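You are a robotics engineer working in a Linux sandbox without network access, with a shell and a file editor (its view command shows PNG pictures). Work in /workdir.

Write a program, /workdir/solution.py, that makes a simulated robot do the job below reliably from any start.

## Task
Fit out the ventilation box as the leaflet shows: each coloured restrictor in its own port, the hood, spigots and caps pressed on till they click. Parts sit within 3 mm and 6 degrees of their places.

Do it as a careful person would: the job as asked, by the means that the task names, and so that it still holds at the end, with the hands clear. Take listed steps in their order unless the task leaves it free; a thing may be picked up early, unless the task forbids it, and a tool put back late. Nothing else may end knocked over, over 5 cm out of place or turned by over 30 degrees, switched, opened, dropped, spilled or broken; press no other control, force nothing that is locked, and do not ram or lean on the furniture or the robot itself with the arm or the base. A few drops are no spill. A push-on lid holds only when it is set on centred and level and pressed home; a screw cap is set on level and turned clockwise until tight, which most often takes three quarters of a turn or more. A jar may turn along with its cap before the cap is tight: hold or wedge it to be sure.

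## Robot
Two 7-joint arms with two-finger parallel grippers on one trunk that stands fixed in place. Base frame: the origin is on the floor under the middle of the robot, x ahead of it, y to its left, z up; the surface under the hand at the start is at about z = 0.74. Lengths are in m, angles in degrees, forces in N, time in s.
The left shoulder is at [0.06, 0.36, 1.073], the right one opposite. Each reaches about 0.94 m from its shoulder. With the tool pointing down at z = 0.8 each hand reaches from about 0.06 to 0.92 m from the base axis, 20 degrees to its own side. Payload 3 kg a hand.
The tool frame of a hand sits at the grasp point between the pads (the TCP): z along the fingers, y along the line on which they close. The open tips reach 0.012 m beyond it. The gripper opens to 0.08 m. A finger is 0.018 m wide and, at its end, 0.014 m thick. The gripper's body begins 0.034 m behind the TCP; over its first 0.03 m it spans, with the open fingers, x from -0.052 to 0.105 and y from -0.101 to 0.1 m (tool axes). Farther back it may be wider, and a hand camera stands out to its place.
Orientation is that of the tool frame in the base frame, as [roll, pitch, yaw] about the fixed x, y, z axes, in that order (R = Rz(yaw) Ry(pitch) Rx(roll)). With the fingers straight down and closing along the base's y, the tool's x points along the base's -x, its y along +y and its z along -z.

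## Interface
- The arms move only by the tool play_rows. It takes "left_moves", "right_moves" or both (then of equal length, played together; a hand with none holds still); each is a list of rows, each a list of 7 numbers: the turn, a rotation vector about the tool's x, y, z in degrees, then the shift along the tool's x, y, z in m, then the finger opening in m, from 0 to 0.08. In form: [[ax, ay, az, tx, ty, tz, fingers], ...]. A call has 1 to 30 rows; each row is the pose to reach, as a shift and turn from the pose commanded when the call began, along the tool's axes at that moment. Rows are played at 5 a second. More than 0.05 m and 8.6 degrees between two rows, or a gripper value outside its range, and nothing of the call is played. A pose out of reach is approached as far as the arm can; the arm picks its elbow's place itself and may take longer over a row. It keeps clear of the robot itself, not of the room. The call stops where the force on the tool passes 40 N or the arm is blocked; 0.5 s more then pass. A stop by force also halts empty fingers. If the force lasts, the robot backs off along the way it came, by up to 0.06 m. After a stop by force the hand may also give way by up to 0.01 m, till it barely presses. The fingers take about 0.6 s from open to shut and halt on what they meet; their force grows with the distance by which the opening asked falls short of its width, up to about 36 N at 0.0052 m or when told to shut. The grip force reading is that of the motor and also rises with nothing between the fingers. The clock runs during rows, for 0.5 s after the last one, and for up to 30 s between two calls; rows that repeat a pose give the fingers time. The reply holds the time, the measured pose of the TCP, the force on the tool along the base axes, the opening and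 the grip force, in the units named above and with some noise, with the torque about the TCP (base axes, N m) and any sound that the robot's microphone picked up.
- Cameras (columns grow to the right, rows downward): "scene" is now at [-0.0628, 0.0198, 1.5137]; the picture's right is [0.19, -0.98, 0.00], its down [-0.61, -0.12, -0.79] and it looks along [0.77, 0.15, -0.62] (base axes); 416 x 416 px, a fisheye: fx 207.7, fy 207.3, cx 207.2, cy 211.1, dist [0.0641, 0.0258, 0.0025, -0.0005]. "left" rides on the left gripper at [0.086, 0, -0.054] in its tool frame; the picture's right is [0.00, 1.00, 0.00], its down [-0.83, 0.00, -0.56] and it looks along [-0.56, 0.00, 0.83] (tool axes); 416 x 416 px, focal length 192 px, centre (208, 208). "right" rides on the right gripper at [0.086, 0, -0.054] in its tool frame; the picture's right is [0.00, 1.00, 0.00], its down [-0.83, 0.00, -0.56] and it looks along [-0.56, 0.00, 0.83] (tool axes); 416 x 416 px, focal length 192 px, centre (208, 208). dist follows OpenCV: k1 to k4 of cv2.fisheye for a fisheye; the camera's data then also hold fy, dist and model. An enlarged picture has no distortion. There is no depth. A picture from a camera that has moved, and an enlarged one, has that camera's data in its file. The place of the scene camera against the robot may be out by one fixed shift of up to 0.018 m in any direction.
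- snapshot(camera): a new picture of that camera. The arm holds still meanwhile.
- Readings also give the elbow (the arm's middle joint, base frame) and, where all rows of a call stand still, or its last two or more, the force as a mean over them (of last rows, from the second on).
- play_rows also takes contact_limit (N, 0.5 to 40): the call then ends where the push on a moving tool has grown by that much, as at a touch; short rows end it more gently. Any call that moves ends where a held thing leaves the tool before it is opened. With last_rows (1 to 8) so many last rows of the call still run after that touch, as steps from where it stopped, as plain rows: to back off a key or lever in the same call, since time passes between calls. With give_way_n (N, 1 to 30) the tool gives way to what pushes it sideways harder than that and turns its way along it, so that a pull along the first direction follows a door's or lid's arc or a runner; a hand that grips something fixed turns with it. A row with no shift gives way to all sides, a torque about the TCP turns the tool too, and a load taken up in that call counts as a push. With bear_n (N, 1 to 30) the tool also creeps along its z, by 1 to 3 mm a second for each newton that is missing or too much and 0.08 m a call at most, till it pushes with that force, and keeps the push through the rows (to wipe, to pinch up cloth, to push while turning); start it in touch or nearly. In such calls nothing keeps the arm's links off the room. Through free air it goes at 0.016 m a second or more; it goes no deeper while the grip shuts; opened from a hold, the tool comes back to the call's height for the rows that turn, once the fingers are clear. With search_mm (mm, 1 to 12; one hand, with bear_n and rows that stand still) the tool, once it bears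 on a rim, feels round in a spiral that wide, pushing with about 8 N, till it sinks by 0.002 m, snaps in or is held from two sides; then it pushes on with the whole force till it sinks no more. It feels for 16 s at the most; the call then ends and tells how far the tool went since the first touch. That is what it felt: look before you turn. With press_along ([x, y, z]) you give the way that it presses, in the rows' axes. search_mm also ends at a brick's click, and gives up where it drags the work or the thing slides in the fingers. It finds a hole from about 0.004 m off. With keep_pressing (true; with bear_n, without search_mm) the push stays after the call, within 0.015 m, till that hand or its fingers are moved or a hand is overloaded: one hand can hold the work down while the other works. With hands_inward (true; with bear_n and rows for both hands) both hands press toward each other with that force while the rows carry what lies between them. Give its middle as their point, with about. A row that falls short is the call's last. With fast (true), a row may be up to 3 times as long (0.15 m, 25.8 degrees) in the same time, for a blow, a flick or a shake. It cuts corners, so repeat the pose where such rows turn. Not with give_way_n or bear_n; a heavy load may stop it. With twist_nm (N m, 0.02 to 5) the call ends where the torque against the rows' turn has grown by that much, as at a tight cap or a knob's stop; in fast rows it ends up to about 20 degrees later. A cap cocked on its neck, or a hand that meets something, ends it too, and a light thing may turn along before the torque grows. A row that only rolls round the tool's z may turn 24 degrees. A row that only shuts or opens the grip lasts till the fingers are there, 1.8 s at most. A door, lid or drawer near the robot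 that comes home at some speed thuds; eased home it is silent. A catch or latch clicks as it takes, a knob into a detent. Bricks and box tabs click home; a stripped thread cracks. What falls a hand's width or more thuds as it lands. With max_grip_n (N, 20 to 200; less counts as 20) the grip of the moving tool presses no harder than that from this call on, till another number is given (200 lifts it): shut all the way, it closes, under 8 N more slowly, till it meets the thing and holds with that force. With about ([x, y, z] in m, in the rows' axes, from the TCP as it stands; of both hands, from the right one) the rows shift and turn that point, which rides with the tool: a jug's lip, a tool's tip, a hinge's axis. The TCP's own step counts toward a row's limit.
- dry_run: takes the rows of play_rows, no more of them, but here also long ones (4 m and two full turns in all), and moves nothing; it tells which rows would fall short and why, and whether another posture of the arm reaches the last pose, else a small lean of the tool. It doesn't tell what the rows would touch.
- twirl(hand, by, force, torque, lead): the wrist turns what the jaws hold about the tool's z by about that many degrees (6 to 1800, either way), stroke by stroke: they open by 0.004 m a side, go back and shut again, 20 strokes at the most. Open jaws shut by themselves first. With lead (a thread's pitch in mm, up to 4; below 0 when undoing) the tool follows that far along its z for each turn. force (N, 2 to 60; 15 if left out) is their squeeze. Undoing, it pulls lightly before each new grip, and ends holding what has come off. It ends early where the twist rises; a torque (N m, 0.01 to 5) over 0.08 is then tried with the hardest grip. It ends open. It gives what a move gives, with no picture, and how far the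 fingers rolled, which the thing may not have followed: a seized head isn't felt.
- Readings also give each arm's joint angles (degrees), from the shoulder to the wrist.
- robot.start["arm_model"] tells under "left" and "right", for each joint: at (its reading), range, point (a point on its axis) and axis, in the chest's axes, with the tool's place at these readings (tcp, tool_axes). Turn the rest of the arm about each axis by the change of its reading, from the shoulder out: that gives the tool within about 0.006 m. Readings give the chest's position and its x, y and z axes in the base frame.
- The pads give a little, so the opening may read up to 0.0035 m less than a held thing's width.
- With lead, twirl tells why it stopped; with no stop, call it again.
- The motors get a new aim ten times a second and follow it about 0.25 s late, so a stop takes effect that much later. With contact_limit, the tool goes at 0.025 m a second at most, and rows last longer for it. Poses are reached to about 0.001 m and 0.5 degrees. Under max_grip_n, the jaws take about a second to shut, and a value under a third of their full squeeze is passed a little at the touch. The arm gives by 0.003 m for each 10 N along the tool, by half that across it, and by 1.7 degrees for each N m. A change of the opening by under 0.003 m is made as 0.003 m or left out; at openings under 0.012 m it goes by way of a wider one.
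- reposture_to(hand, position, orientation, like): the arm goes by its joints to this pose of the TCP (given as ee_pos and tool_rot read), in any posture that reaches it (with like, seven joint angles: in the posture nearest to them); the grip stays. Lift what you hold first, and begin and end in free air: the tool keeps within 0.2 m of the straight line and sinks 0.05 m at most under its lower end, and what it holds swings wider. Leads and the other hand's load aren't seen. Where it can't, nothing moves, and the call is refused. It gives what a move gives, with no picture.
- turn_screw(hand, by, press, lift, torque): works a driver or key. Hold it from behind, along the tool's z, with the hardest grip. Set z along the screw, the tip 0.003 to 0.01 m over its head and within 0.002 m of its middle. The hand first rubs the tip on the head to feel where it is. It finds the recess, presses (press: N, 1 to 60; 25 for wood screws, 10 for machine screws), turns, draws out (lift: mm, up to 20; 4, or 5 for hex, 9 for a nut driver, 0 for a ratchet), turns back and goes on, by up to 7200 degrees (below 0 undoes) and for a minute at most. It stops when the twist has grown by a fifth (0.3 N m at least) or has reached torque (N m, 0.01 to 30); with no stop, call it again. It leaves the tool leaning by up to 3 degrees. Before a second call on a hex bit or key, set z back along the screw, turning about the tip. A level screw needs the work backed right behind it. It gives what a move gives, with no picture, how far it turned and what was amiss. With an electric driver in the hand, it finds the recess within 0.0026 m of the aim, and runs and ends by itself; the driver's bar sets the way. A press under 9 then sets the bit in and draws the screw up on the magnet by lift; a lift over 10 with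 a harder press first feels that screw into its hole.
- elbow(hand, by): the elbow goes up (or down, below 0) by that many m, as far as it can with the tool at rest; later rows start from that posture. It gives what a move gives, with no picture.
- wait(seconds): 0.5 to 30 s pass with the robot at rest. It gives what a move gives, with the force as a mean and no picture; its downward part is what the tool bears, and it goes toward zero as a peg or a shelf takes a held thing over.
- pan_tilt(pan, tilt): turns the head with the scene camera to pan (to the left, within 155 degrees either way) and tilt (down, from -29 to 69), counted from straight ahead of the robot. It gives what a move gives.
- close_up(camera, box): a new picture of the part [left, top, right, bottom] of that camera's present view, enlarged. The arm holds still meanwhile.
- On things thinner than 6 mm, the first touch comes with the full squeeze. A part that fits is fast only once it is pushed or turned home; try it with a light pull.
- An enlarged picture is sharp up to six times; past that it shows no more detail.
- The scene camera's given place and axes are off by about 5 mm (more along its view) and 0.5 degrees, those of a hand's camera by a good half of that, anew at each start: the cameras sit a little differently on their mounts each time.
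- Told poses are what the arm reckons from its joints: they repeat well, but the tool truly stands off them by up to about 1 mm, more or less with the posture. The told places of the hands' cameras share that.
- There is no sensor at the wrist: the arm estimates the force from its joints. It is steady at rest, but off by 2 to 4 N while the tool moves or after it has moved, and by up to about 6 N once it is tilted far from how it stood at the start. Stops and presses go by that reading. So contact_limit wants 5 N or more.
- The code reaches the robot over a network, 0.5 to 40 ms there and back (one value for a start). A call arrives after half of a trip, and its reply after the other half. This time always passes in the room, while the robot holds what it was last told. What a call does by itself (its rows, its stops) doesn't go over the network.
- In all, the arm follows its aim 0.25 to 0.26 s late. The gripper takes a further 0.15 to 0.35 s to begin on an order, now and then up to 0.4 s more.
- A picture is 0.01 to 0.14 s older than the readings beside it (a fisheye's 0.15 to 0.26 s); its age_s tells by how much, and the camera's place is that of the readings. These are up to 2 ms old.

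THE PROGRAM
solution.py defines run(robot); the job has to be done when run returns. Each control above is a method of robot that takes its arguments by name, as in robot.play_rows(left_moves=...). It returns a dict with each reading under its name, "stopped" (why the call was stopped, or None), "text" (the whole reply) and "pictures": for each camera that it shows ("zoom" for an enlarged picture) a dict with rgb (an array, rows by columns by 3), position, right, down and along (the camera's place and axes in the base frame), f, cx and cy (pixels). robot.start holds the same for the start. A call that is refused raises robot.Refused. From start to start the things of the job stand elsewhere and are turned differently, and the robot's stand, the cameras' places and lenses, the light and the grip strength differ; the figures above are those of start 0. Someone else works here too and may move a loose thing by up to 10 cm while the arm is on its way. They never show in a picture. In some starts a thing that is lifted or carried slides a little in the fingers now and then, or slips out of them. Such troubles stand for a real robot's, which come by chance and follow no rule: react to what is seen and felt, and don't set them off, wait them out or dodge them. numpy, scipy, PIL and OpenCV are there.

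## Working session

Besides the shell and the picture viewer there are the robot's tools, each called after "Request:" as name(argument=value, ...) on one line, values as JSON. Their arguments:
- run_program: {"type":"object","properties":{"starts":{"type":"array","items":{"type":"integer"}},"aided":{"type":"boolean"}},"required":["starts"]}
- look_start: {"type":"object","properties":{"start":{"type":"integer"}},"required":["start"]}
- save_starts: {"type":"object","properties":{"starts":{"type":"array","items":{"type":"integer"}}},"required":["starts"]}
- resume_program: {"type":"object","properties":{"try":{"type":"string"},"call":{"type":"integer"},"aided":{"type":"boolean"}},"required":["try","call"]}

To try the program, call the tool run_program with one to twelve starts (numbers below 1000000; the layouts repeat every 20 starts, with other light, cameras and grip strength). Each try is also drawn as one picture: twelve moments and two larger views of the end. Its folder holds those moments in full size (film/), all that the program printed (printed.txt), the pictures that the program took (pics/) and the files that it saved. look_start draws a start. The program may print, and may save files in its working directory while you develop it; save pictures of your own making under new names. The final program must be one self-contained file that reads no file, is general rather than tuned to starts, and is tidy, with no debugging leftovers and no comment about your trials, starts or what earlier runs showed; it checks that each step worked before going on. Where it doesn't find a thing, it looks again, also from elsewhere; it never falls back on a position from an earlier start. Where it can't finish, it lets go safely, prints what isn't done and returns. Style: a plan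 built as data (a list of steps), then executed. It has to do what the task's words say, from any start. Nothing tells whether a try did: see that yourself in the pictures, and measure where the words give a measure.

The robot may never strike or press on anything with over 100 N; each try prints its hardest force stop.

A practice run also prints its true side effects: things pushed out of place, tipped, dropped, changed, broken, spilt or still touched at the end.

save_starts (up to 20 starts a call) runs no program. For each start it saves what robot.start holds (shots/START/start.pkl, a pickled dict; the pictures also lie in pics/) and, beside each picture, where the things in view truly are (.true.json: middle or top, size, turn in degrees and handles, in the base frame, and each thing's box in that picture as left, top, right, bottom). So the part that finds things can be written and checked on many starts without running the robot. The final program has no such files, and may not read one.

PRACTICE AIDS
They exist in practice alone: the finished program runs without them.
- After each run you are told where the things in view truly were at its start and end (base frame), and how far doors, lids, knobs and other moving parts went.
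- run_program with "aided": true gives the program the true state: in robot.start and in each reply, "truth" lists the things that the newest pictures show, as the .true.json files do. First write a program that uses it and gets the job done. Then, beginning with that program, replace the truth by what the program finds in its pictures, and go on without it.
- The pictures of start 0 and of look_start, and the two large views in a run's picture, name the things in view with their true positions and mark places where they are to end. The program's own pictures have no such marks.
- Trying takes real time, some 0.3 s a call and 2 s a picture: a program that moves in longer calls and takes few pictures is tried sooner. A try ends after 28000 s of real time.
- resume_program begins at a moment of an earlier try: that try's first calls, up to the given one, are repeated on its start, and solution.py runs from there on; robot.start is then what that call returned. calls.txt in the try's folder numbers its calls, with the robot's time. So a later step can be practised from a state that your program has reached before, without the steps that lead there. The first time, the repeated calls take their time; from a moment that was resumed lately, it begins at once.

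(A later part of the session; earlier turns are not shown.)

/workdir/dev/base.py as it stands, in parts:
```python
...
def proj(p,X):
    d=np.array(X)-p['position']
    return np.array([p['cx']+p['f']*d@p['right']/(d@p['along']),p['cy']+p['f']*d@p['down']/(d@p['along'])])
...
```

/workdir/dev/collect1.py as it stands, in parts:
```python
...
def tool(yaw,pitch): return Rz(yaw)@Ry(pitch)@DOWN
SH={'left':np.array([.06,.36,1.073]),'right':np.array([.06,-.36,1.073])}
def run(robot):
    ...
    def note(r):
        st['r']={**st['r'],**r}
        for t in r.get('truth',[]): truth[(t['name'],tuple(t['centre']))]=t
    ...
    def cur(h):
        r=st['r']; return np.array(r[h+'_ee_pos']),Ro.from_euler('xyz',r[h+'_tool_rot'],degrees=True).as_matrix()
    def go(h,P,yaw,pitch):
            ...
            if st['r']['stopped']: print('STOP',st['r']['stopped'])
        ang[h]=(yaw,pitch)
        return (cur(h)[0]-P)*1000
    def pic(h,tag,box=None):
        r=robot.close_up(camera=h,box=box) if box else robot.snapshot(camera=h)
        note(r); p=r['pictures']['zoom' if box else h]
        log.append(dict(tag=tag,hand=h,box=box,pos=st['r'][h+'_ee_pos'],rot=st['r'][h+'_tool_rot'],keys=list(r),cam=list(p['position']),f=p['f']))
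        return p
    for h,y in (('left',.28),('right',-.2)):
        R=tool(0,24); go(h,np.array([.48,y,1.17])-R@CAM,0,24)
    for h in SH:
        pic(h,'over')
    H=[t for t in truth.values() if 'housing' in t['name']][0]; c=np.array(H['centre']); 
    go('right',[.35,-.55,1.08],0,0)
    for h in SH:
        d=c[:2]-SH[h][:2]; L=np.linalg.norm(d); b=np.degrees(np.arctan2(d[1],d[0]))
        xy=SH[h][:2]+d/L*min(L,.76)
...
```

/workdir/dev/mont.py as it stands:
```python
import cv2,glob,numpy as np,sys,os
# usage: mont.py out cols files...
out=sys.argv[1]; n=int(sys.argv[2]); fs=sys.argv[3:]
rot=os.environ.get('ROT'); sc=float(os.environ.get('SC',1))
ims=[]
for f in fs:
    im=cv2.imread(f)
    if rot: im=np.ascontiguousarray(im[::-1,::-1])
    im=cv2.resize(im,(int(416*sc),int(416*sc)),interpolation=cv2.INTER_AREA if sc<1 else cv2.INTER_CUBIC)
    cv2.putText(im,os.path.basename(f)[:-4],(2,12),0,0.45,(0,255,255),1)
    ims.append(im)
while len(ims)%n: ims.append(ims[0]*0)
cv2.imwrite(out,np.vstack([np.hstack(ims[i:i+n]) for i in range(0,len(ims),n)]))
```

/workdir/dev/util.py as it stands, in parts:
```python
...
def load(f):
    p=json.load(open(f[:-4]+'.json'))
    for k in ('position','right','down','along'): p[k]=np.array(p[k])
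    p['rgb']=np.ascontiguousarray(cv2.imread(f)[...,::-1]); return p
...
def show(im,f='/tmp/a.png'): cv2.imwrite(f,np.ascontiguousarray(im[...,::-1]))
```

View /tmp/m1.png

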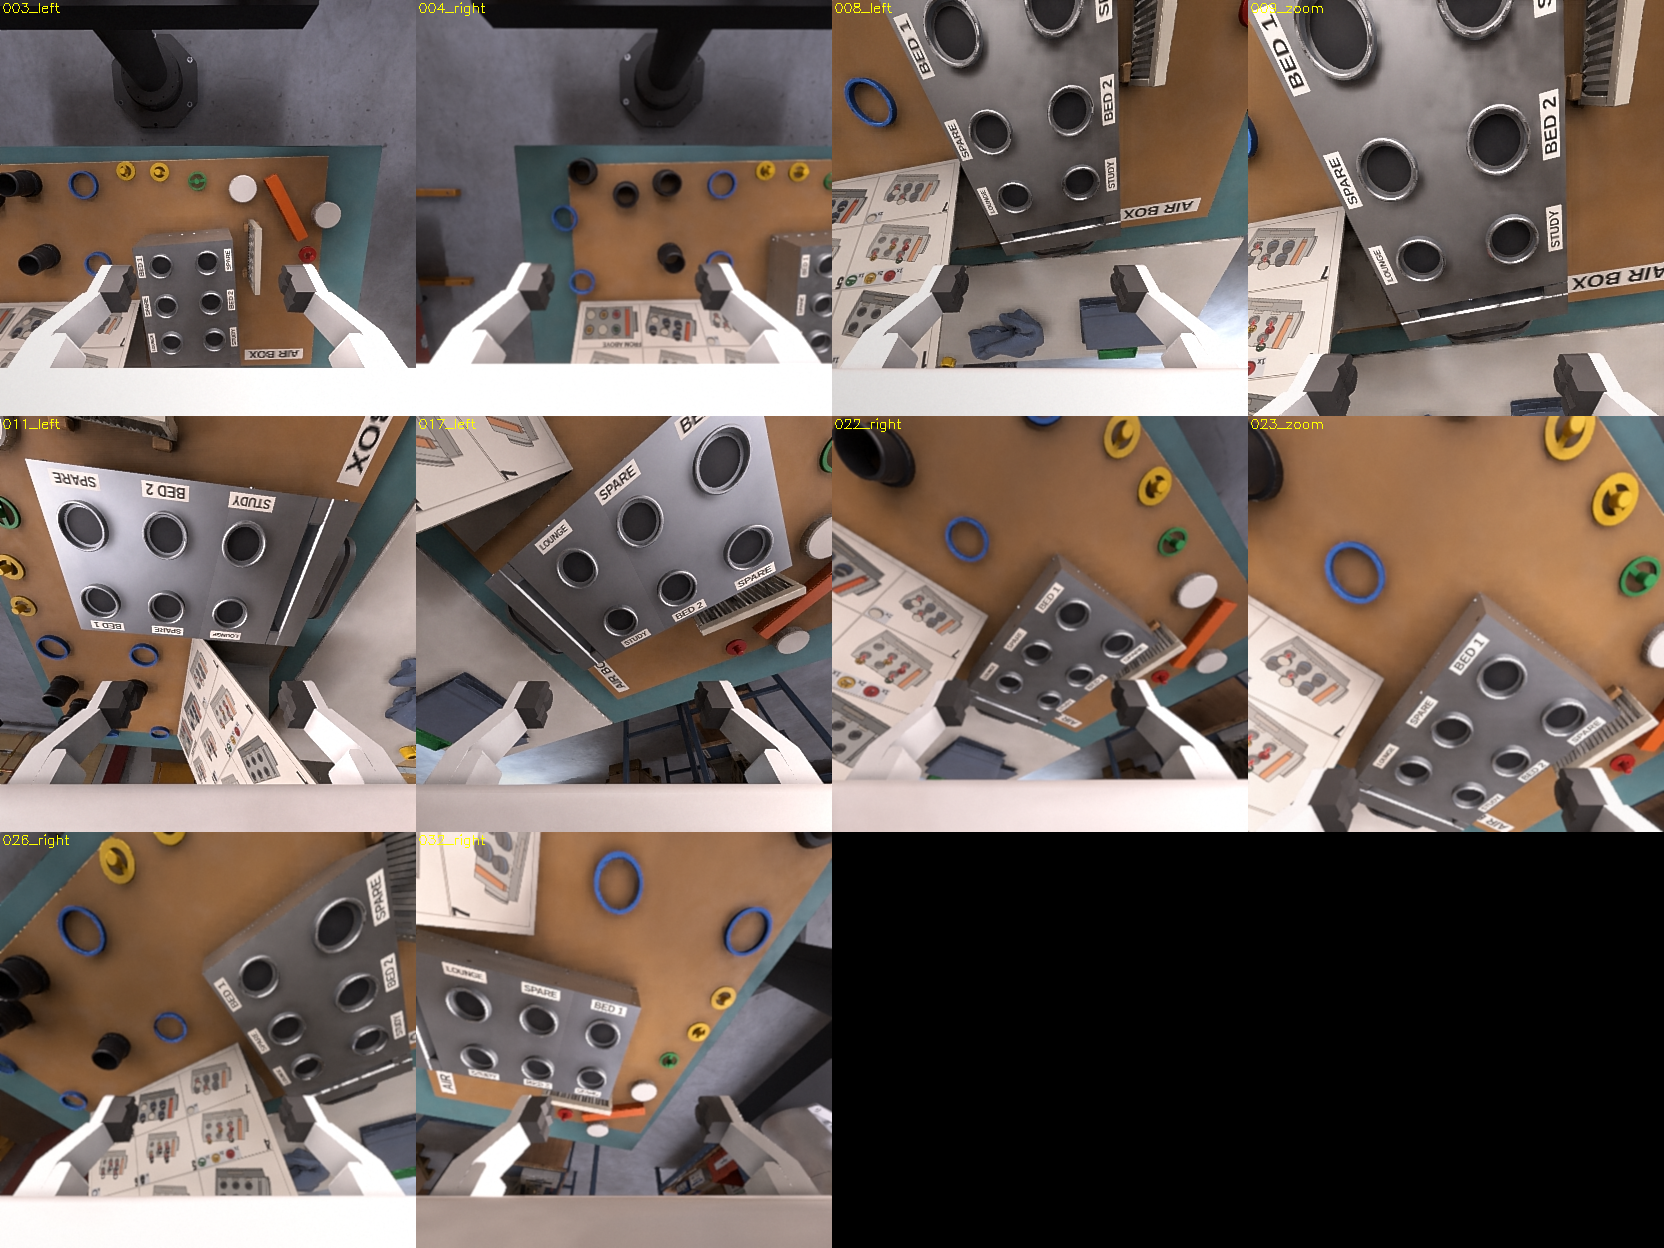

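```bash
cd /workdir && python - <<'E'
s=open('dev/collect1.py').read()
a=s.index("    for h,y in (('left',.28)")
s=s[:a]+'''    for x in (.36,.58):
        for h,y in (('left',.33),('right',-.22)):
            R=tool(0,10); go(h,np.array([x,y,1.12])-R@CAM,0,10)
        for h in SH: pic(h,'over')
    H=[t for t in truth.values() if 'housing' in t['name']][0]; c=np.array(H['centre']); 
    go('right',[.35,-.55,1.08],0,0)
    rng=np.random.default_rng(int(c[0]*1000))
    for h in SH:
        d=c[:2]-SH[h][:2]; L=np.linalg.norm(d); b=np.degrees(np.arctan2(d[1],d[0]))
        xy=SH[h][:2]+d/L*min(L,.76)
        for k in (-70,0,70):
            go(h,[*xy,1.0],b+k,0); p=pic(h,'cal')
        go(h,[.45,xy[1],1.0],0,0)
        go(h,[.45,xy[1],.9],0,0) if c[0]>.6 else None
        seen=[]
        for t in sorted(list(truth.values()),key=lambda t:t['centre'][1]):
            q=np.array(t['centre'])
            if 'housing' in t['name'] or (q[1]>.03)!=(h=='left') or any(np.linalg.norm(q-s)<.01 for s in seen): continue
            seen.append(q)
            yaw=0 if q[0]>c[0]-.08 and q[1]<.15 else rng.uniform(-70,70)
            go(h,[q[0],q[1],.9 if 'filter' in t['name'] else .87],yaw,0)
            p=pic(h,'pre'); log[-1]['thing']=t
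            d=q-p['position']; u=208+192.4*np.array([d@p['right'],d@p['down']])/(d@p['along']); k=130 if 'filter' in t['name'] else 64
            pic(h,'prezoom',[int(u[0]-k),int(u[1]-k),int(u[0]-k)+2*k,int(u[1]-k)+2*k]); log[-1]['thing']=t
        go(h,[*cur(h)[0][:2],1.0],0,0)
        if FINE:
            go(h,[.65,SH[h][1]/4,1.02],20,0); p0,R0=cur(h); out=[]
            def step(d,n=1,tag=''):
                p,R=cur(h); d=R.T@np.array(d)/1000
                note(robot.play_rows(**{h+'_moves':[[0,0,0,*(d*(i+1)/n),.08] for i in range(n)]})); out.append([tag,np.round((cur(h)[0]-p0)*1000,1).tolist()])
            for _ in range(2): note(robot.wait(seconds=.5)); out.append(['wait',np.round((cur(h)[0]-p0)*1000,1).tolist()])
            for _ in range(3): step([0,0,0],tag='0')
            for d in ([.3,0,0],[-.3,0,0],[0,.3,0]):
                for _ in range(5): step(d,tag=str(d))
            for _ in range(3): step([0,0,-10],2,'dn'); step([0,0,10],2,'up')
            log.append(dict(tag='fine',e=out))
        go(h,[.35,SH[h][1]/.36*.55,1.08],0,0)
    json.dump(dict(log=log,truth=list(truth.values())),open('log.json','w'))
FINE=True
'''
open('dev/collect2.py','w').write(s)
E
cp dev/collect2.py solution.py
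```

```text
(no output)
```

Request:
run_program(starts=[20], aided=true)

```text
start 20: the program ran to its end; ended at 122 s after 128 calls; force stops 0; side effects: none; picture: runs/017_start20/film.png
truly, at the start (base frame, m): air distribution housing middle [0.712, 0.119, 0.793], turned -91.0 degrees; pleated filter middle [0.71, 0.369, 0.785], turned -91.0 degrees; green flow restrictor middle [0.559, 0.193, 0.76], turned 100.0 degrees; yellow flow restrictor middle [0.512, 0.032, 0.76], turned 12.0 degrees; red flow restrictor middle [0.583, 0.022, 0.76], turned -1.0 degrees; yellow flow restrictor middle [0.561, 0.101, 0.76], turned -91.0 degrees; blue duct seal middle [0.653, -0.2, 0.754], turned -91.0 degrees; blue duct seal middle [0.652, -0.285, 0.754], turned -91.0 degrees; blue duct seal middle [0.743, -0.201, 0.754], turned -91.0 degrees; blue duct seal middle [0.746, -0.297, 0.754], turned -101.0 degrees; orange filter hood middle [0.734, 0.501, 0.759], turned -121.0 degrees; black duct spigot middle [0.55, -0.059, 0.774], turned 158.0 degrees; black duct spigot middle [0.563, -0.199, 0.774], turned -91.0 degrees; black duct spigot middle [0.505, -0.312, 0.772], turned 130.0 degrees; black duct spigot middle [0.772, -0.109, 0.774], turned -63.0 degrees; white blanking cap middle [0.556, 0.337, 0.757], turned -100.0 degrees
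truly, at the end (base frame, m): air distribution housing middle [0.712, 0.119, 0.793], turned -91.0 degrees; pleated filter middle [0.71, 0.369, 0.785], turned -91.0 degrees; yellow flow restrictor middle [0.512, 0.032, 0.76], turned 12.0 degrees; red flow restrictor middle [0.583, 0.022, 0.76], turned -1.0 degrees; yellow flow restrictor middle [0.561, 0.101, 0.76], turned -91.0 degrees; blue duct seal middle [0.653, -0.2, 0.754], turned -91.0 degrees; blue duct seal middle [0.652, -0.285, 0.754], turned -91.0 degrees; blue duct seal middle [0.743, -0.201, 0.754], turned -91.0 degrees; blue duct seal middle [0.746, -0.297, 0.754], turned -101.0 degrees; orange filter hood middle [0.734, 0.501, 0.759], turned -121.0 degrees; black duct spigot middle [0.55, -0.059, 0.774], turned 158.0 degrees; black duct spigot middle [0.563, -0.199, 0.774], turned -91.0 degrees; black duct spigot middle [0.505, -0.312, 0.772], turned 130.0 degrees; black duct spigot middle [0.772, -0.109, 0.774], turned -63.0 degrees; white blanking cap middle [0.556, 0.337, 0.757], turned -100.0 degrees; white blanking cap middle [0.608, 0.523, 0.757], turned -119.0 degrees
```

```bash
cd /workdir && python - <<'E'
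import json
d=json.load(open('/workdir/runs/017_start20/log.json'))
for l in d['log']:
    if l['tag']=='fine': print('; '.join(f'{a} {b}' for a,b in l['e']))
E
```

```text
wait [-0.2, -0.2, 0.3]; wait [-0.2, -0.2, 0.3]; 0 [-0.2, -0.2, 0.3]; 0 [-0.2, -0.2, 0.3]; 0 [-0.2, -0.2, 0.3]; [0.3, 0, 0] [0.8, -0.2, 0.3]; [0.3, 0, 0] [0.8, 0.0, 0.3]; [0.3, 0, 0] [0.8, -0.1, 0.3]; [0.3, 0, 0] [0.8, -0.1, 0.3]; [0.3, 0, 0] [2.0, -0.5, 0.3]; [-0.3, 0, 0] [1.9, -0.5, 0.4]; [-0.3, 0, 0] [1.4, -0.4, 0.2]; [-0.3, 0, 0] [1.3, -0.3, 0.3]; [-0.3, 0, 0] [0.5, -0.6, 0.2]; [-0.3, 0, 0] [0.6, -0.6, 0.2]; [0, 0.3, 0] [0.5, -0.6, 0.1]; [0, 0.3, 0] [0.3, 0.3, 0.1]; [0, 0.3, 0] [0.2, 0.3, 0.0]; [0, 0.3, 0] [0.2, 0.3, 0.0]; [0, 0.3, 0] [-0.2, 1.4, 0.1]; dn [-0.5, 1.2, -10.2]; up [0.8, 1.7, 0.5]; dn [-0.1, 1.2, -9.5]; up [0.2, 1.1, 0.4]; dn [-0.2, 0.7, -9.2]; up [-0.3, 1.1, 0.1]
wait [0.2, 0.3, -0.2]; wait [0.2, 0.3, -0.2]; 0 [0.2, 0.3, 0.8]; 0 [0.2, 0.3, 0.8]; 0 [0.2, 0.3, 0.8]; [0.3, 0, 0] [0.2, 0.3, 0.8]; [0.3, 0, 0] [1.1, 0.6, 0.5]; [0.3, 0, 0] [1.1, 0.6, 0.6]; [0.3, 0, 0] [1.1, 0.6, 0.6]; [0.3, 0, 0] [2.1, 0.1, 0.7]; [-0.3, 0, 0] [2.2, 0.2, 0.7]; [-0.3, 0, 0] [1.1, 0.7, 0.7]; [-0.3, 0, 0] [1.2, 0.7, 0.6]; [-0.3, 0, 0] [1.2, 0.7, 0.6]; [-0.3, 0, 0] [-0.1, 0.4, 0.7]; [0, 0.3, 0] [-0.1, 0.5, 0.7]; [0, 0.3, 0] [-0.1, 0.4, 0.7]; [0, 0.3, 0] [0.6, 1.5, 0.7]; [0, 0.3, 0] [0.7, 1.5, 0.7]; [0, 0.3, 0] [0.7, 1.6, 0.7]; dn [0.5, 1.8, -9.4]; up [0.5, 1.8, 0.3]; dn [0.5, 1.9, -9.1]; up [0.3, 1.8, 0.7]; dn [0.9, 1.8, -10.0]; up [0.6, 1.7, -0.1]
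```

```bash
cd /workdir && sed -i 's/^FINE=True/FINE=False/' dev/collect2.py && cp dev/collect2.py solution.py
```

```text
(no output)
```

Request:
run_program(starts=[43,32,35,47,51,62,73,84], aided=true)

```text
start 43: the program ran to its end; ended at 84 s after 77 calls; force stops 0; side effects: none; picture: runs/018_start43/film.png
truly, at the start (base frame, m): air distribution housing middle [0.782, 0.245, 0.793], turned -175.0 degrees; pleated filter middle [0.651, 0.378, 0.785], turned -89.0 degrees; green flow restrictor middle [0.495, 0.257, 0.76], turned -84.0 degrees; yellow flow restrictor middle [0.473, 0.105, 0.76], turned -168.0 degrees; red flow restrictor middle [0.665, 0.511, 0.76], turned 17.0 degrees; yellow flow restrictor middle [0.476, 0.177, 0.76], turned -106.0 degrees; blue duct seal middle [0.503, 0.012, 0.754], turned -82.0 degrees; blue duct seal middle [0.579, -0.333, 0.752], turned 108.0 degrees; blue duct seal middle [0.686, 0.024, 0.754], turned 173.0 degrees; blue duct seal middle [0.735, -0.299, 0.754], turned -71.0 degrees; orange filter hood middle [0.554, 0.449, 0.759], turned 120.0 degrees; black duct spigot middle [0.499, -0.11, 0.774], turned -124.0 degrees; black duct spigot middle [0.524, -0.195, 0.774], turned -89.0 degrees; black duct spigot middle [0.476, -0.284, 0.774], turned -6.0 degrees; black duct spigot middle [0.666, -0.093, 0.774], turned -92.0 degrees; white blanking cap middle [0.512, 0.354, 0.757], turned -89.0 degrees
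truly, at the end (base frame, m): air distribution housing middle [0.782, 0.245, 0.793], turned -175.0 degrees; pleated filter middle [0.651, 0.378, 0.785], turned -89.0 degrees; green flow restrictor middle [0.495, 0.257, 0.76], turned -84.0 degrees; yellow flow restrictor middle [0.473, 0.105, 0.76], turned -168.0 degrees; red flow restrictor middle [0.665, 0.511, 0.76], turned 17.0 degrees; yellow flow restrictor middle [0.476, 0.177, 0.76], turned -106.0 degrees; blue duct seal middle [0.503, 0.012, 0.754], turned -82.0 degrees; blue duct seal middle [0.579, -0.333, 0.752], turned 108.0 degrees; blue duct seal middle [0.686, 0.024, 0.754], turned 173.0 degrees; blue duct seal middle [0.735, -0.299, 0.754], turned -71.0 degrees; orange filter hood middle [0.554, 0.449, 0.759], turned 120.0 degrees; black duct spigot middle [0.499, -0.11, 0.774], turned -124.0 degrees; black duct spigot middle [0.524, -0.195, 0.774], turned -89.0 degrees; black duct spigot middle [0.476, -0.284, 0.774], turned -6.0 degrees; black duct spigot middle [0.666, -0.093, 0.774], turned -92.0 degrees; white blanking cap middle [0.512, 0.354, 0.757], turned -89.0 degrees

start 32: the program ran to its end; ended at 73 s after 72 calls; force stops 0; side effects: none; picture: runs/018_start32/film.png
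truly, at the start (base frame, m): air distribution housing middle [0.487, 0.039, 0.793], turned -88.0 degrees; pleated filter middle [0.472, 0.289, 0.785], turned -88.0 degrees; green flow restrictor middle [0.28, 0.106, 0.76], turned 175.0 degrees; yellow flow restrictor middle [0.545, -0.197, 0.76], turned -30.0 degrees; red flow restrictor middle [0.327, 0.274, 0.76], turned 152.0 degrees; yellow flow restrictor middle [0.321, 0.015, 0.76], turned -21.0 degrees; blue duct seal middle [0.445, -0.283, 0.754], turned -88.0 degrees; blue duct seal middle [0.448, -0.367, 0.754], turned -88.0 degrees; blue duct seal middle [0.535, -0.279, 0.754], turned -88.0 degrees; blue duct seal middle [0.538, -0.364, 0.754], turned -88.0 degrees; orange filter hood middle [0.38, 0.454, 0.759], turned -26.0 degrees; black duct spigot middle [0.356, -0.14, 0.774], turned 1.0 degrees; black duct spigot middle [0.355, -0.286, 0.774], turned -88.0 degrees; black duct spigot middle [0.365, -0.389, 0.774], turned 19.0 degrees; black duct spigot middle [0.442, -0.198, 0.774], turned -88.0 degrees; white blanking cap middle [0.482, 0.403, 0.757], turned -158.0 degrees
truly, at the end (base frame, m): air distribution housing middle [0.487, 0.039, 0.793], turned -88.0 degrees; pleated filter middle [0.472, 0.289, 0.785], turned -88.0 degrees; green flow restrictor middle [0.28, 0.106, 0.76], turned 175.0 degrees; yellow flow restrictor middle [0.545, -0.197, 0.76], turned -30.0 degrees; red flow restrictor middle [0.327, 0.274, 0.76], turned 152.0 degrees; yellow flow restrictor middle [0.321, 0.015, 0.76], turned -21.0 degrees; blue duct seal middle [0.445, -0.283, 0.754], turned -88.0 degrees; blue duct seal middle [0.448, -0.367, 0.754], turned -88.0 degrees; blue duct seal middle [0.535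, -0.279, 0.754], turned -88.0 degrees; blue duct seal middle [0.538, -0.364, 0.754], turned -88.0 degrees; orange filter hood middle [0.38, 0.454, 0.759], turned -26.0 degrees; black duct spigot middle [0.356, -0.14, 0.774], turned 1.0 degrees; black duct spigot middle [0.355, -0.286, 0.774], turned -88.0 degrees; black duct spigot middle [0.365, -0.389, 0.774], turned 19.0 degrees; black duct spigot middle [0.442, -0.198, 0.774], turned -88.0 degrees; white blanking cap middle [0.482, 0.403, 0.757], turned -158.0 degrees

start 35: the program ran to its end; ended at 85 s after 74 calls; force stops 0; side effects: none; picture: runs/018_start35/film.png
truly, at the start (base frame, m): air distribution housing middle [0.713, 0.252, 0.793], turned 3.0 degrees; pleated filter middle [0.593, 0.388, 0.785], turned -92.0 degrees; green flow restrictor middle [0.417, -0.043, 0.76], turned -27.0 degrees; yellow flow restrictor middle [0.656, 0.046, 0.76], turned -122.0 degrees; red flow restrictor middle [0.408, 0.212, 0.76], turned -175.0 degrees; yellow flow restrictor middle [0.403, 0.12, 0.76], turned 171.0 degrees; blue duct seal middle [0.611, -0.155, 0.754], turned -95.0 degrees; blue duct seal middle [0.524, -0.284, 0.754], turned 70.0 degrees; blue duct seal middle [0.548, 0.094, 0.754], turned -3.0 degrees; blue duct seal middle [0.623, -0.312, 0.754], turned -39.0 degrees; orange filter hood middle [0.669, 0.441, 0.759], turned 73.0 degrees; black duct spigot middle [0.534, -0.093, 0.774], turned 178.0 degrees; black duct spigot middle [0.433, -0.177, 0.774], turned -92.0 degrees; black duct spigot middle [0.399, -0.309, 0.773], turned 29.0 degrees; black duct spigot middle [0.55, -0.018, 0.774], turned -2.0 degrees; white blanking cap middle [0.525, 0.55,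 0.757], turned 132.0 degrees
truly, at the end (base frame, m): air distribution housing middle [0.713, 0.252, 0.793], turned 3.0 degrees; pleated filter middle [0.593, 0.388, 0.785], turned -92.0 degrees; green flow restrictor middle [0.417, -0.043, 0.76], turned -27.0 degrees; yellow flow restrictor middle [0.656, 0.046, 0.76], turned -122.0 degrees; red flow restrictor middle [0.408, 0.212, 0.76], turned -175.0 degrees; yellow flow restrictor middle [0.403, 0.12, 0.76], turned 171.0 degrees; blue duct seal middle [0.611, -0.155, 0.754], turned -95.0 degrees; blue duct seal middle [0.524, -0.284, 0.754], turned 70.0 degrees; blue duct seal middle [0.548, 0.094, 0.754], turned -3.0 degrees; blue duct seal middle [0.623, -0.312, 0.754], turned -39.0 degrees; orange filter hood middle [0.669, 0.441, 0.759], turned 73.0 degrees; black duct spigot middle [0.534, -0.093, 0.774], turned 178.0 degrees; black duct spigot middle [0.433, -0.177, 0.774], turned -92.0 degrees; black duct spigot middle [0.399, -0.309, 0.773], turned 29.0 degrees; black duct spigot middle [0.55, -0.018, 0.774], turned -2.0 degrees; white blanking cap middle [0.525, 0.55, 0.757], turned 132.0 degrees

start 47: the program ran to its end; ended at 74 s after 72 calls; force stops 0; side effects: none; picture: runs/018_start47/film.png
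truly, at the start (base frame, m): air distribution housing middle [0.498, 0.13, 0.793], turned -90.0 degrees; pleated filter middle [0.492, 0.38, 0.785], turned -90.0 degrees; green flow restrictor middle [0.338, 0.186, 0.76], turned -36.0 degrees; yellow flow restrictor middle [0.334, 0.046, 0.76], turned 104.0 degrees; red flow restrictor middle [0.348, 0.259, 0.76], turned -90.0 degrees; yellow flow restrictor middle [0.348, 0.109, 0.76], turned -90.0 degrees; blue duct seal middle [0.445, -0.191, 0.754], turned -90.0 degrees; blue duct seal middle [0.453, -0.313, 0.754], turned 119.0 degrees; blue duct seal middle [0.553, -0.133, 0.754], turned 38.0 degrees; blue duct seal middle [0.541, -0.301, 0.754], turned -177.0 degrees; orange filter hood middle [0.342, 0.413, 0.759], turned 26.0 degrees; black duct spigot middle [0.318, -0.039, 0.774], turned 167.0 degrees; black duct spigot middle [0.351, -0.162, 0.774], turned 56.0 degrees; black duct spigot middle [0.302, -0.308, 0.772], turned -151.0 degrees; black duct spigot middle [0.445, -0.106, 0.774], turned -90.0 degrees; white blanking cap middle [0.432, 0.548, 0.756], turned -105.0 degrees
truly, at the end (base frame, m): air distribution housing middle [0.498, 0.13, 0.793], turned -90.0 degrees; pleated filter middle [0.492, 0.38, 0.785], turned -90.0 degrees; green flow restrictor middle [0.338, 0.186, 0.76], turned -36.0 degrees; yellow flow restrictor middle [0.334, 0.046, 0.76], turned 104.0 degrees; red flow restrictor middle [0.348, 0.259, 0.76], turned -90.0 degrees; yellow flow restrictor middle [0.348, 0.109, 0.76], turned -90.0 degrees; blue duct seal middle [0.445, -0.191, 0.754], turned -90.0 degrees; blue duct seal middle [0.453, -0.313, 0.754], turned 119.0 degrees; blue duct seal middle [0.553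, -0.133, 0.754], turned 38.0 degrees; blue duct seal middle [0.541, -0.301, 0.754], turned -177.0 degrees; orange filter hood middle [0.342, 0.413, 0.759], turned 26.0 degrees; black duct spigot middle [0.318, -0.039, 0.774], turned 167.0 degrees; black duct spigot middle [0.351, -0.162, 0.774], turned 56.0 degrees; black duct spigot middle [0.302, -0.308, 0.772], turned -151.0 degrees; black duct spigot middle [0.445, -0.106, 0.774], turned -90.0 degrees; white blanking cap middle [0.432, 0.548, 0.756], turned -105.0 degrees

start 51: the program ran to its end; ended at 80 s after 74 calls; force stops 0; side effects: none; picture: runs/018_start51/film.png
truly, at the start (base frame, m): air distribution housing middle [0.656, 0.209, 0.793], turned -5.0 degrees; pleated filter middle [0.589, 0.363, 0.785], turned -93.0 degrees; green flow restrictor middle [0.497, 0.453, 0.76], turned 83.0 degrees; yellow flow restrictor middle [0.408, 0.008, 0.76], turned 14.0 degrees; red flow restrictor middle [0.437, 0.251, 0.76], turned -93.0 degrees; yellow flow restrictor middle [0.436, 0.071, 0.76], turned -159.0 degrees; blue duct seal middle [0.508, -0.204, 0.754], turned -93.0 degrees; blue duct seal middle [0.504, -0.289, 0.754], turned -93.0 degrees; blue duct seal middle [0.625, -0.185, 0.754], turned -81.0 degrees; blue duct seal middle [0.581, -0.279, 0.754], turned -90.0 degrees; orange filter hood middle [0.654, 0.513, 0.759], turned 72.0 degrees; black duct spigot middle [0.388, -0.074, 0.774], turned -119.0 degrees; black duct spigot middle [0.418, -0.199, 0.774], turned -93.0 degrees; black duct spigot middle [0.385, -0.339, 0.771], turned 138.0 degrees; black duct spigot middle [0.486, -0.113, 0.774], turned 132.0 degrees; white blanking cap middle [0.422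, 0.353, 0.757], turned -160.0 degrees
truly, at the end (base frame, m): air distribution housing middle [0.656, 0.209, 0.793], turned -5.0 degrees; pleated filter middle [0.589, 0.363, 0.785], turned -93.0 degrees; green flow restrictor middle [0.497, 0.453, 0.76], turned 83.0 degrees; yellow flow restrictor middle [0.408, 0.008, 0.76], turned 14.0 degrees; red flow restrictor middle [0.437, 0.251, 0.76], turned -93.0 degrees; yellow flow restrictor middle [0.436, 0.071, 0.76], turned -159.0 degrees; blue duct seal middle [0.508, -0.204, 0.754], turned -93.0 degrees; blue duct seal middle [0.504, -0.289, 0.754], turned -93.0 degrees; blue duct seal middle [0.625, -0.185, 0.754], turned -81.0 degrees; blue duct seal middle [0.581, -0.279, 0.754], turned -90.0 degrees; orange filter hood middle [0.654, 0.513, 0.759], turned 72.0 degrees; black duct spigot middle [0.388, -0.074, 0.774], turned -119.0 degrees; black duct spigot middle [0.418, -0.199, 0.774], turned -93.0 degrees; black duct spigot middle [0.385, -0.339, 0.771], turned 138.0 degrees; black duct spigot middle [0.486, -0.113, 0.774], turned 132.0 degrees; white blanking cap middle [0.422, 0.353, 0.757], turned -160.0 degrees

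start 62: the program ran to its end; ended at 72 s after 74 calls; force stops 0; side effects: none; picture: runs/018_start62/film.png
truly, at the start (base frame, m): air distribution housing middle [0.612, 0.183, 0.793], turned -90.0 degrees; pleated filter middle [0.605, 0.432, 0.785], turned -90.0 degrees; green flow restrictor middle [0.455, 0.177, 0.76], turned -10.0 degrees; yellow flow restrictor middle [0.658, -0.027, 0.76], turned 92.0 degrees; red flow restrictor middle [0.435, 0.288, 0.76], turned -73.0 degrees; yellow flow restrictor middle [0.415, 0.104, 0.76], turned 89.0 degrees; blue duct seal middle [0.542, -0.17, 0.754], turned 94.0 degrees; blue duct seal middle [0.55, -0.256, 0.754], turned 11.0 degrees; blue duct seal middle [0.634, -0.118, 0.754], turned 179.0 degrees; blue duct seal middle [0.642, -0.266, 0.754], turned 69.0 degrees; orange filter hood middle [0.601, 0.527, 0.759], turned 77.0 degrees; black duct spigot middle [0.42, -0.001, 0.774], turned -23.0 degrees; black duct spigot middle [0.468, -0.138, 0.774], turned -90.0 degrees; black duct spigot middle [0.459, -0.21, 0.774], turned 89.0 degrees; black duct spigot middle [0.558, -0.053, 0.774], turned -90.0 degrees; white blanking cap middle [0.47, 0.364, 0.757], turned 95.0 degrees
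truly, at the end (base frame, m): air distribution housing middle [0.612, 0.183, 0.793], turned -90.0 degrees; pleated filter middle [0.605, 0.432, 0.785], turned -90.0 degrees; green flow restrictor middle [0.455, 0.177, 0.76], turned -10.0 degrees; yellow flow restrictor middle [0.658, -0.027, 0.76], turned 92.0 degrees; red flow restrictor middle [0.435, 0.288, 0.76], turned -73.0 degrees; yellow flow restrictor middle [0.415, 0.104, 0.76], turned 89.0 degrees; blue duct seal middle [0.542, -0.17, 0.754], turned 94.0 degrees; blue duct seal middle [0.55, -0.256, 0.754], turned 11.0 degrees; blue duct seal middle [0.634, -0.118, 0.754], turned 179.0 degrees; blue duct seal middle [0.642, -0.266, 0.754], turned 69.0 degrees; orange filter hood middle [0.601, 0.527, 0.759], turned 77.0 degrees; black duct spigot middle [0.42, -0.001, 0.774], turned -23.0 degrees; black duct spigot middle [0.468, -0.138, 0.774], turned -90.0 degrees; black duct spigot middle [0.459, -0.21, 0.774], turned 89.0 degrees; black duct spigot middle [0.558, -0.053, 0.774], turned -90.0 degrees; white blanking cap middle [0.47, 0.364, 0.757], turned 95.0 degrees

start 73: the program ran to its end; ended at 75 s after 74 calls; force stops 0; side effects: none; picture: runs/018_start73/film.png
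truly, at the start (base frame, m): air distribution housing middle [0.603, 0.078, 0.793], turned -90.0 degrees; pleated filter middle [0.599, 0.328, 0.785], turned -90.0 degrees; green flow restrictor middle [0.465, 0.405, 0.76], turned -80.0 degrees; yellow flow restrictor middle [0.418, -0.019, 0.76], turned -4.0 degrees; red flow restrictor middle [0.423, 0.049, 0.76], turned -93.0 degrees; yellow flow restrictor middle [0.417, 0.126, 0.76], turned -139.0 degrees; blue duct seal middle [0.546, -0.242, 0.754], turned -90.0 degrees; blue duct seal middle [0.508, -0.37, 0.754], turned -77.0 degrees; blue duct seal middle [0.662, -0.194, 0.754], turned -90.0 degrees; blue duct seal middle [0.647, -0.346, 0.754], turned 21.0 degrees; orange filter hood middle [0.596, 0.501, 0.759], turned 137.0 degrees; black duct spigot middle [0.456, -0.156, 0.774], turned -90.0 degrees; black duct spigot middle [0.456, -0.241, 0.774], turned -90.0 degrees; black duct spigot middle [0.413, -0.321, 0.774], turned -3.0 degrees; black duct spigot middle [0.546, -0.157, 0.774], turned -90.0 degrees; white blanking cap middle [0.415, 0.32, 0.757], turned 143.0 degrees
truly, at the end (base frame, m): air distribution housing middle [0.603, 0.078, 0.793], turned -90.0 degrees; pleated filter middle [0.599, 0.328, 0.785], turned -90.0 degrees; green flow restrictor middle [0.465, 0.405, 0.76], turned -80.0 degrees; yellow flow restrictor middle [0.418, -0.019, 0.76], turned -4.0 degrees; red flow restrictor middle [0.423, 0.049, 0.76], turned -93.0 degrees; yellow flow restrictor middle [0.417, 0.126, 0.76], turned -139.0 degrees; blue duct seal middle [0.546, -0.242, 0.754], turned -90.0 degrees; blue duct seal middle [0.508, -0.37, 0.754], turned -77.0 degrees; blue duct seal middle [0.662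, -0.194, 0.754], turned -90.0 degrees; blue duct seal middle [0.647, -0.346, 0.754], turned 21.0 degrees; orange filter hood middle [0.596, 0.501, 0.759], turned 137.0 degrees; black duct spigot middle [0.456, -0.156, 0.774], turned -90.0 degrees; black duct spigot middle [0.456, -0.241, 0.774], turned -90.0 degrees; black duct spigot middle [0.413, -0.321, 0.774], turned -3.0 degrees; black duct spigot middle [0.546, -0.157, 0.774], turned -90.0 degrees; white blanking cap middle [0.415, 0.32, 0.757], turned 143.0 degrees

start 84: the program ran to its end; ended at 77 s after 72 calls; force stops 0; side effects: none; picture: runs/018_start84/film.png
truly, at the start (base frame, m): air distribution housing middle [0.576, -0.039, 0.793], turned -92.0 degrees; pleated filter middle [0.582, 0.211, 0.785], turned -92.0 degrees; green flow restrictor middle [0.387, -0.187, 0.76], turned -124.0 degrees; yellow flow restrictor middle [0.422, -0.127, 0.76], turned -92.0 degrees; red flow restrictor middle [0.405, 0.113, 0.76], turned -32.0 degrees; yellow flow restrictor middle [0.399, -0.064, 0.76], turned -65.0 degrees; blue duct seal middle [0.508, -0.356, 0.754], turned -92.0 degrees; blue duct seal middle [0.504, -0.441, 0.754], turned -92.0 degrees; blue duct seal middle [0.581, -0.372, 0.754], turned 179.0 degrees; blue duct seal middle [0.594, -0.445, 0.754], turned -92.0 degrees; orange filter hood middle [0.412, 0.318, 0.759], turned -159.0 degrees; black duct spigot middle [0.612, -0.276, 0.774], turned 108.0 degrees; black duct spigot middle [0.418, -0.352, 0.774], turned -92.0 degrees; black duct spigot middle [0.376, -0.484, 0.773], turned 30.0 degrees; black duct spigot middle [0.511, -0.271, 0.774], turned -92.0 degrees; white blanking cap middle [0.546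, 0.297, 0.757], turned 10.0 degrees
truly, at the end (base frame, m): air distribution housing middle [0.576, -0.039, 0.793], turned -92.0 degrees; pleated filter middle [0.582, 0.211, 0.785], turned -92.0 degrees; green flow restrictor middle [0.387, -0.187, 0.76], turned -124.0 degrees; yellow flow restrictor middle [0.422, -0.127, 0.76], turned -92.0 degrees; red flow restrictor middle [0.405, 0.113, 0.76], turned -32.0 degrees; yellow flow restrictor middle [0.399, -0.064, 0.76], turned -65.0 degrees; blue duct seal middle [0.508, -0.356, 0.754], turned -92.0 degrees; blue duct seal middle [0.504, -0.441, 0.754], turned -92.0 degrees; blue duct seal middle [0.581, -0.372, 0.754], turned 179.0 degrees; blue duct seal middle [0.594, -0.445, 0.754], turned -92.0 degrees; orange filter hood middle [0.412, 0.318, 0.759], turned -159.0 degrees; black duct spigot middle [0.612, -0.276, 0.774], turned 108.0 degrees; black duct spigot middle [0.418, -0.352, 0.774], turned -92.0 degrees; black duct spigot middle [0.376, -0.484, 0.773], turned 30.0 degrees; black duct spigot middle [0.511, -0.271, 0.774], turned -92.0 degrees; white blanking cap middle [0.546, 0.297, 0.757], turned 10.0 degrees
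```

```bash
cd /workdir && cat > dev/data.py <<'E'
import json,glob,os,numpy as np
from util import load
def dataset(run):
    d=json.load(open(run+'/log.json')); fs=[f for f in sorted(glob.glob(run+'/pics/*.png')) if '/000_' not in f]
    L=[l for l in d['log'] if 'hand' in l]; assert len(L)==len(fs),(len(L),len(fs))
    for l,f in zip(L,fs): l['file']=f
    return L,d['truth']
RUNS=['runs/017_start20']+sorted(glob.glob('runs/018_*'))
E
cat > /tmp/o.py <<'E'
import sys; sys.path.insert(0,'dev')
from data import *; from util import *
rows=[]
for r in RUNS[:8]:
    L,T=dataset(r); rows+= [l['file'] for l in L if l['tag']=='over'][2:]
print(' '.join(rows))
E
SC=0.9 python dev/mont.py /tmp/m1.png 4 $(python /tmp/o.py)
```

```text
(no output)
```

View /tmp/m1.png

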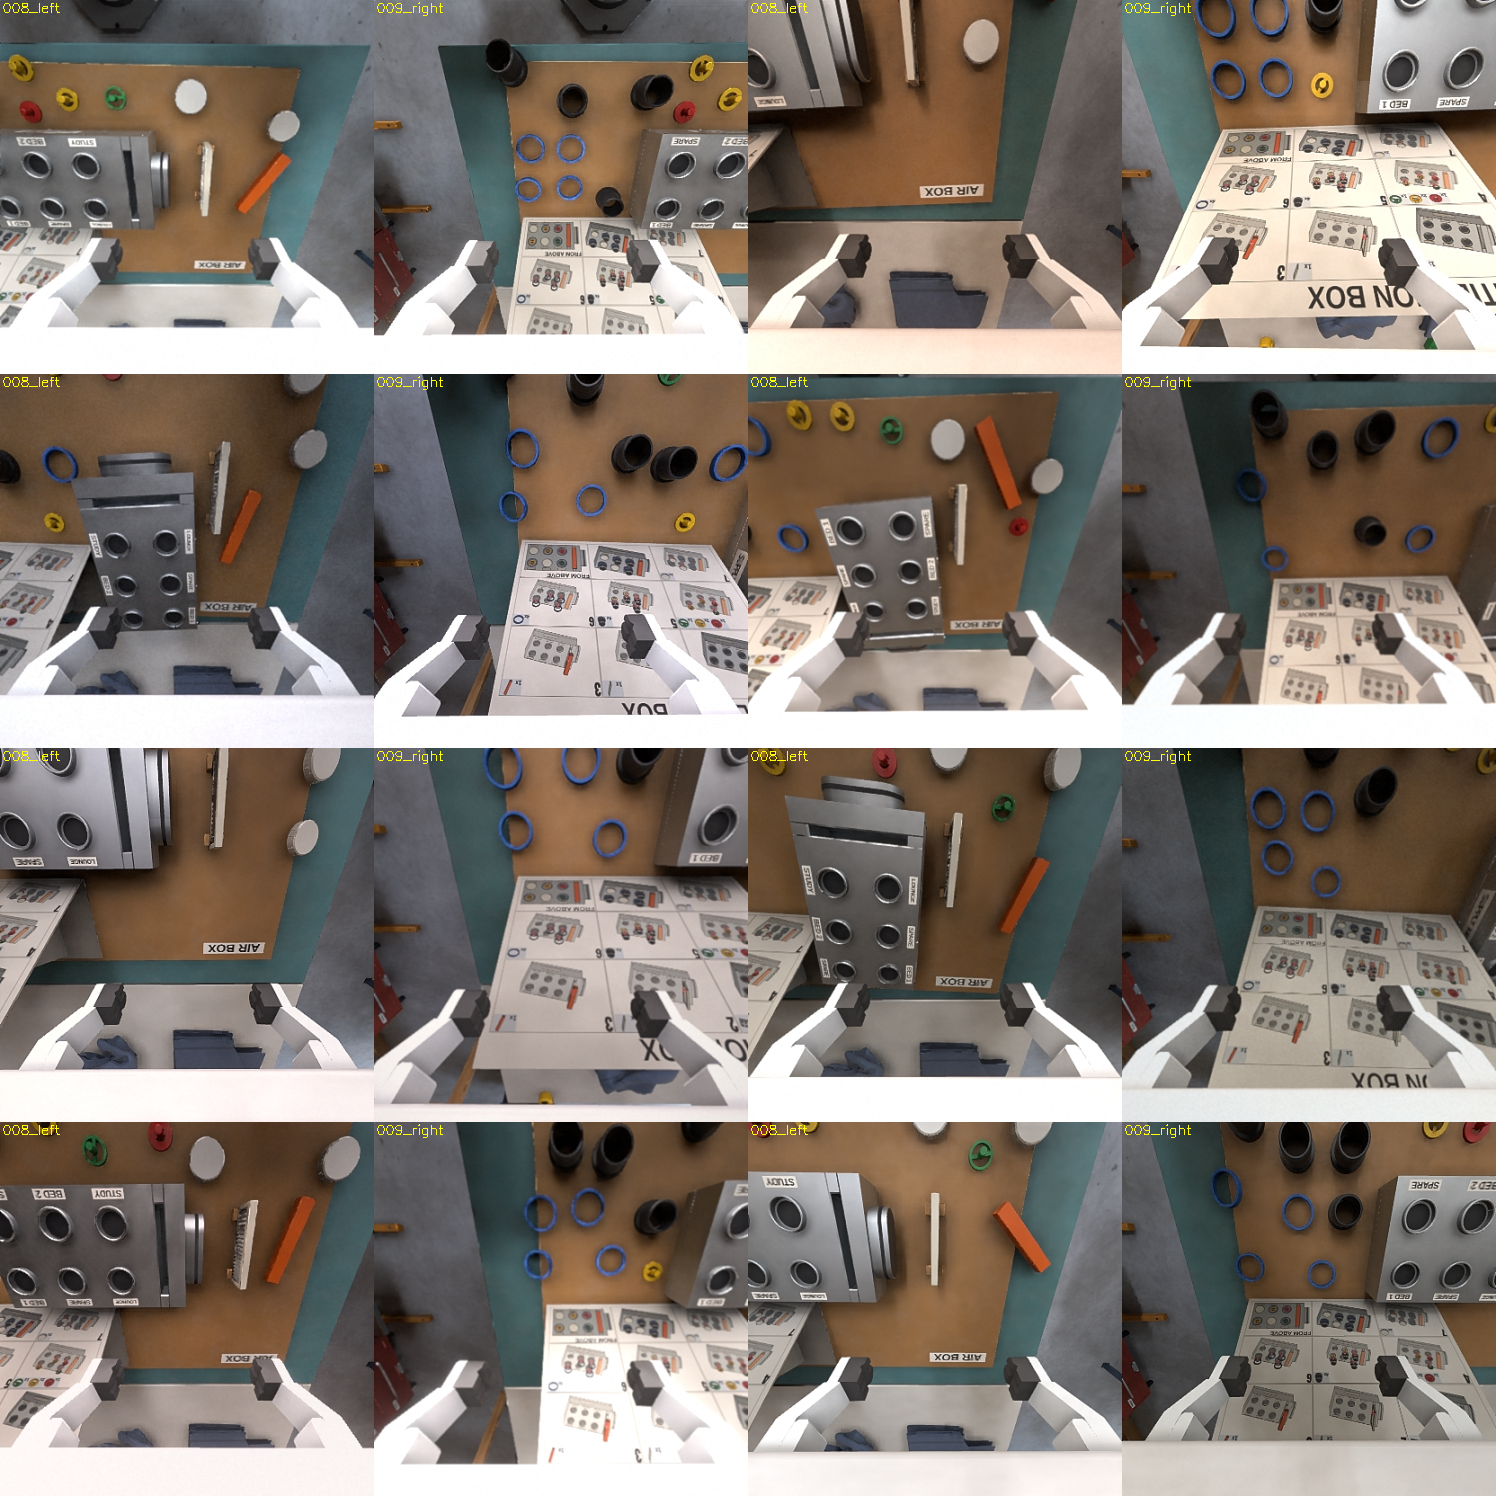

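```bash
cd /workdir && cat > /tmp/col.py <<'E'
import sys; sys.path.insert(0,'dev')
from data import *; from util import *
import cv2
from scipy.spatial.transform import Rotation as Ro
S={}
def ring(r,z): a=np.linspace(0,6.28,60); return np.c_[r*np.cos(a),r*np.sin(a),a*0+z]
for r in RUNS:
    L,T=dataset(r)
    for l in L:
        if l['tag']!='prezoom': continue
        t=l['thing']; p=load(l['file']); n=t['name'].split()[0]
        im=cv2.GaussianBlur(p['rgb'].astype('f4'),(0,0),1.0)+4
        F=np.dstack([np.log(im[...,0]/im[...,1]),np.log(im[...,2]/im[...,1]),np.log(im.mean(2))])
        brown=(F[...,0]>.2)&(F[...,0]<.55)&(F[...,1]<-.25)&(F[...,1]>-.8)
        ref=np.median(F[brown],0)
        # grabcut-like: cluster colours inside truth hull
        sx,sy,sz=t['size']; R=Ro.from_euler('z',t['yaw'],degrees=True).as_matrix()
        pts=np.vstack([ring(sx/2,-sz/2),ring(sx/2 if sx>.05 else .005,sz/2)]) if abs(sx-sy)<.002 else np.array([[a*sx,b*sy,c*sz] for a in(-.5,.5) for b in(-.5,.5) for c in(-.5,.5)])
        m=np.zeros((416,416),'u1'); cv2.fillConvexPoly(m,cv2.convexHull(proj(p,pts@R.T+t['centre']).astype('i4')),1)
        m=cv2.erode(m,np.ones((21,21) if n!='blue' else (3,3)))>0
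        if n in('blue','green','yellow','red'):
            d=np.hypot(F[...,0]-ref[0],F[...,1]-ref[1]); m&=d>.3
            if n=='blue': m&=F[...,1]>.2
            m=cv2.erode(m.astype('u1'),np.ones((5,5)))>0
        for k,mm in ((n,m),('board',cv2.erode(brown.astype('u1'),np.ones((9,9)))>0),('table',cv2.erode(((F[...,0]<-.12)&(F[...,1]<.2)&(F[...,1]>-.15)).astype('u1'),np.ones((15,15)))>0)):
            v=F[mm]
            if len(v)>50: v=v[np.random.randint(len(v),size=100)]; S.setdefault(k,[]).append(np.c_[v,v-ref])
        S.setdefault('ref',[]).append(np.r_[ref,ref][None])
img=np.zeros((700,1400,3),'u1')
cols=dict(blue=(60,90,255),green=(0,255,0),yellow=(255,255,0),red=(255,0,0),orange=(255,130,0),black=(255,0,255),white=(255,255,255),pleated=(150,150,150),board=(130,80,40),table=(0,200,200),ref=(0,0,0))
for k,v in S.items():
    v=np.vstack(v); print(k,len(v),*[np.round(np.percentile(v[:,i],[2,50,98]),2) for i in range(6)])
    if k!='ref':
        for o,(a,b) in enumerate(((0,1),(3,4))):
            x=np.clip(300+170*v[:,a],0,699).astype(int)+700*o; y=np.clip(250-170*v[:,b],0,699).astype(int); img[y,x]=cols[k]
show(img)
E
python /tmp/col.py
```

```text
yellow 1800 [0.22 0.28 0.4 ] [-2.38 -1.68 -1.  ] [3.84 4.71 5.07] [-0.08 -0.04  0.07] [-1.96 -1.29 -0.59] [-0.7   0.14  0.36]
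board 13600 [0.25 0.32 0.42] [-0.54 -0.39 -0.28] [4.03 4.61 5.03] [-0.04  0.    0.05] [-0.09 -0.    0.07] [-0.51  0.01  0.26]
table 9000 [-0.36 -0.27 -0.18] [-0.08  0.02  0.11] [4.09 4.59 4.97] [-0.66 -0.59 -0.52] [0.34 0.41 0.46] [-0.54 -0.02  0.27]
ref 136 [0.27 0.31 0.4 ] [-0.5  -0.39 -0.31] [4.28 4.6  4.96] [0.27 0.31 0.4 ] [-0.5  -0.39 -0.31] [4.28 4.6  4.96]
green 900 [-1.   -0.87 -0.42] [-0.74 -0.57 -0.39] [3.63 4.27 4.69] [-1.31 -1.18 -0.77] [-0.35 -0.2  -0.02] [-0.92 -0.31 -0.03]
white 1000 [0.01 0.05 0.13] [-0.11 -0.02  0.02] [5.02 5.33 5.46] [-0.3  -0.27 -0.24] [0.33 0.36 0.39] [0.46 0.72 0.8 ]
pleated 900 [-0.    0.07  0.21] [-0.22 -0.07  0.02] [4.34 5.25 5.56] [-0.36 -0.25 -0.17] [0.24 0.32 0.39] [-0.18  0.59  0.81]
orange 900 [0.69 0.8  0.89] [-1.14 -0.91 -0.72] [4.55 4.72 4.91] [0.42 0.47 0.51] [-0.68 -0.51 -0.3 ] [-0.09  0.09  0.24]
black 3600 [-0.08  0.11  0.42] [-0.47 -0.02  0.14] [1.82 3.6  4.65] [-0.41 -0.2   0.09] [-0.07  0.37  0.49] [-2.69 -0.98  0.06]
blue 3600 [-0.57 -0.46 -0.28] [0.4  0.49 0.59] [3.9  4.57 5.07] [-0.87 -0.79 -0.61] [0.83 0.89 0.95] [-0.66 -0.01  0.27]
red 900 [1.   1.37 1.59] [-0.39 -0.12 -0.02] [3.37 4.31 4.73] [0.69 1.03 1.24] [0.03 0.25 0.32] [-1.26 -0.28 -0.11]
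```

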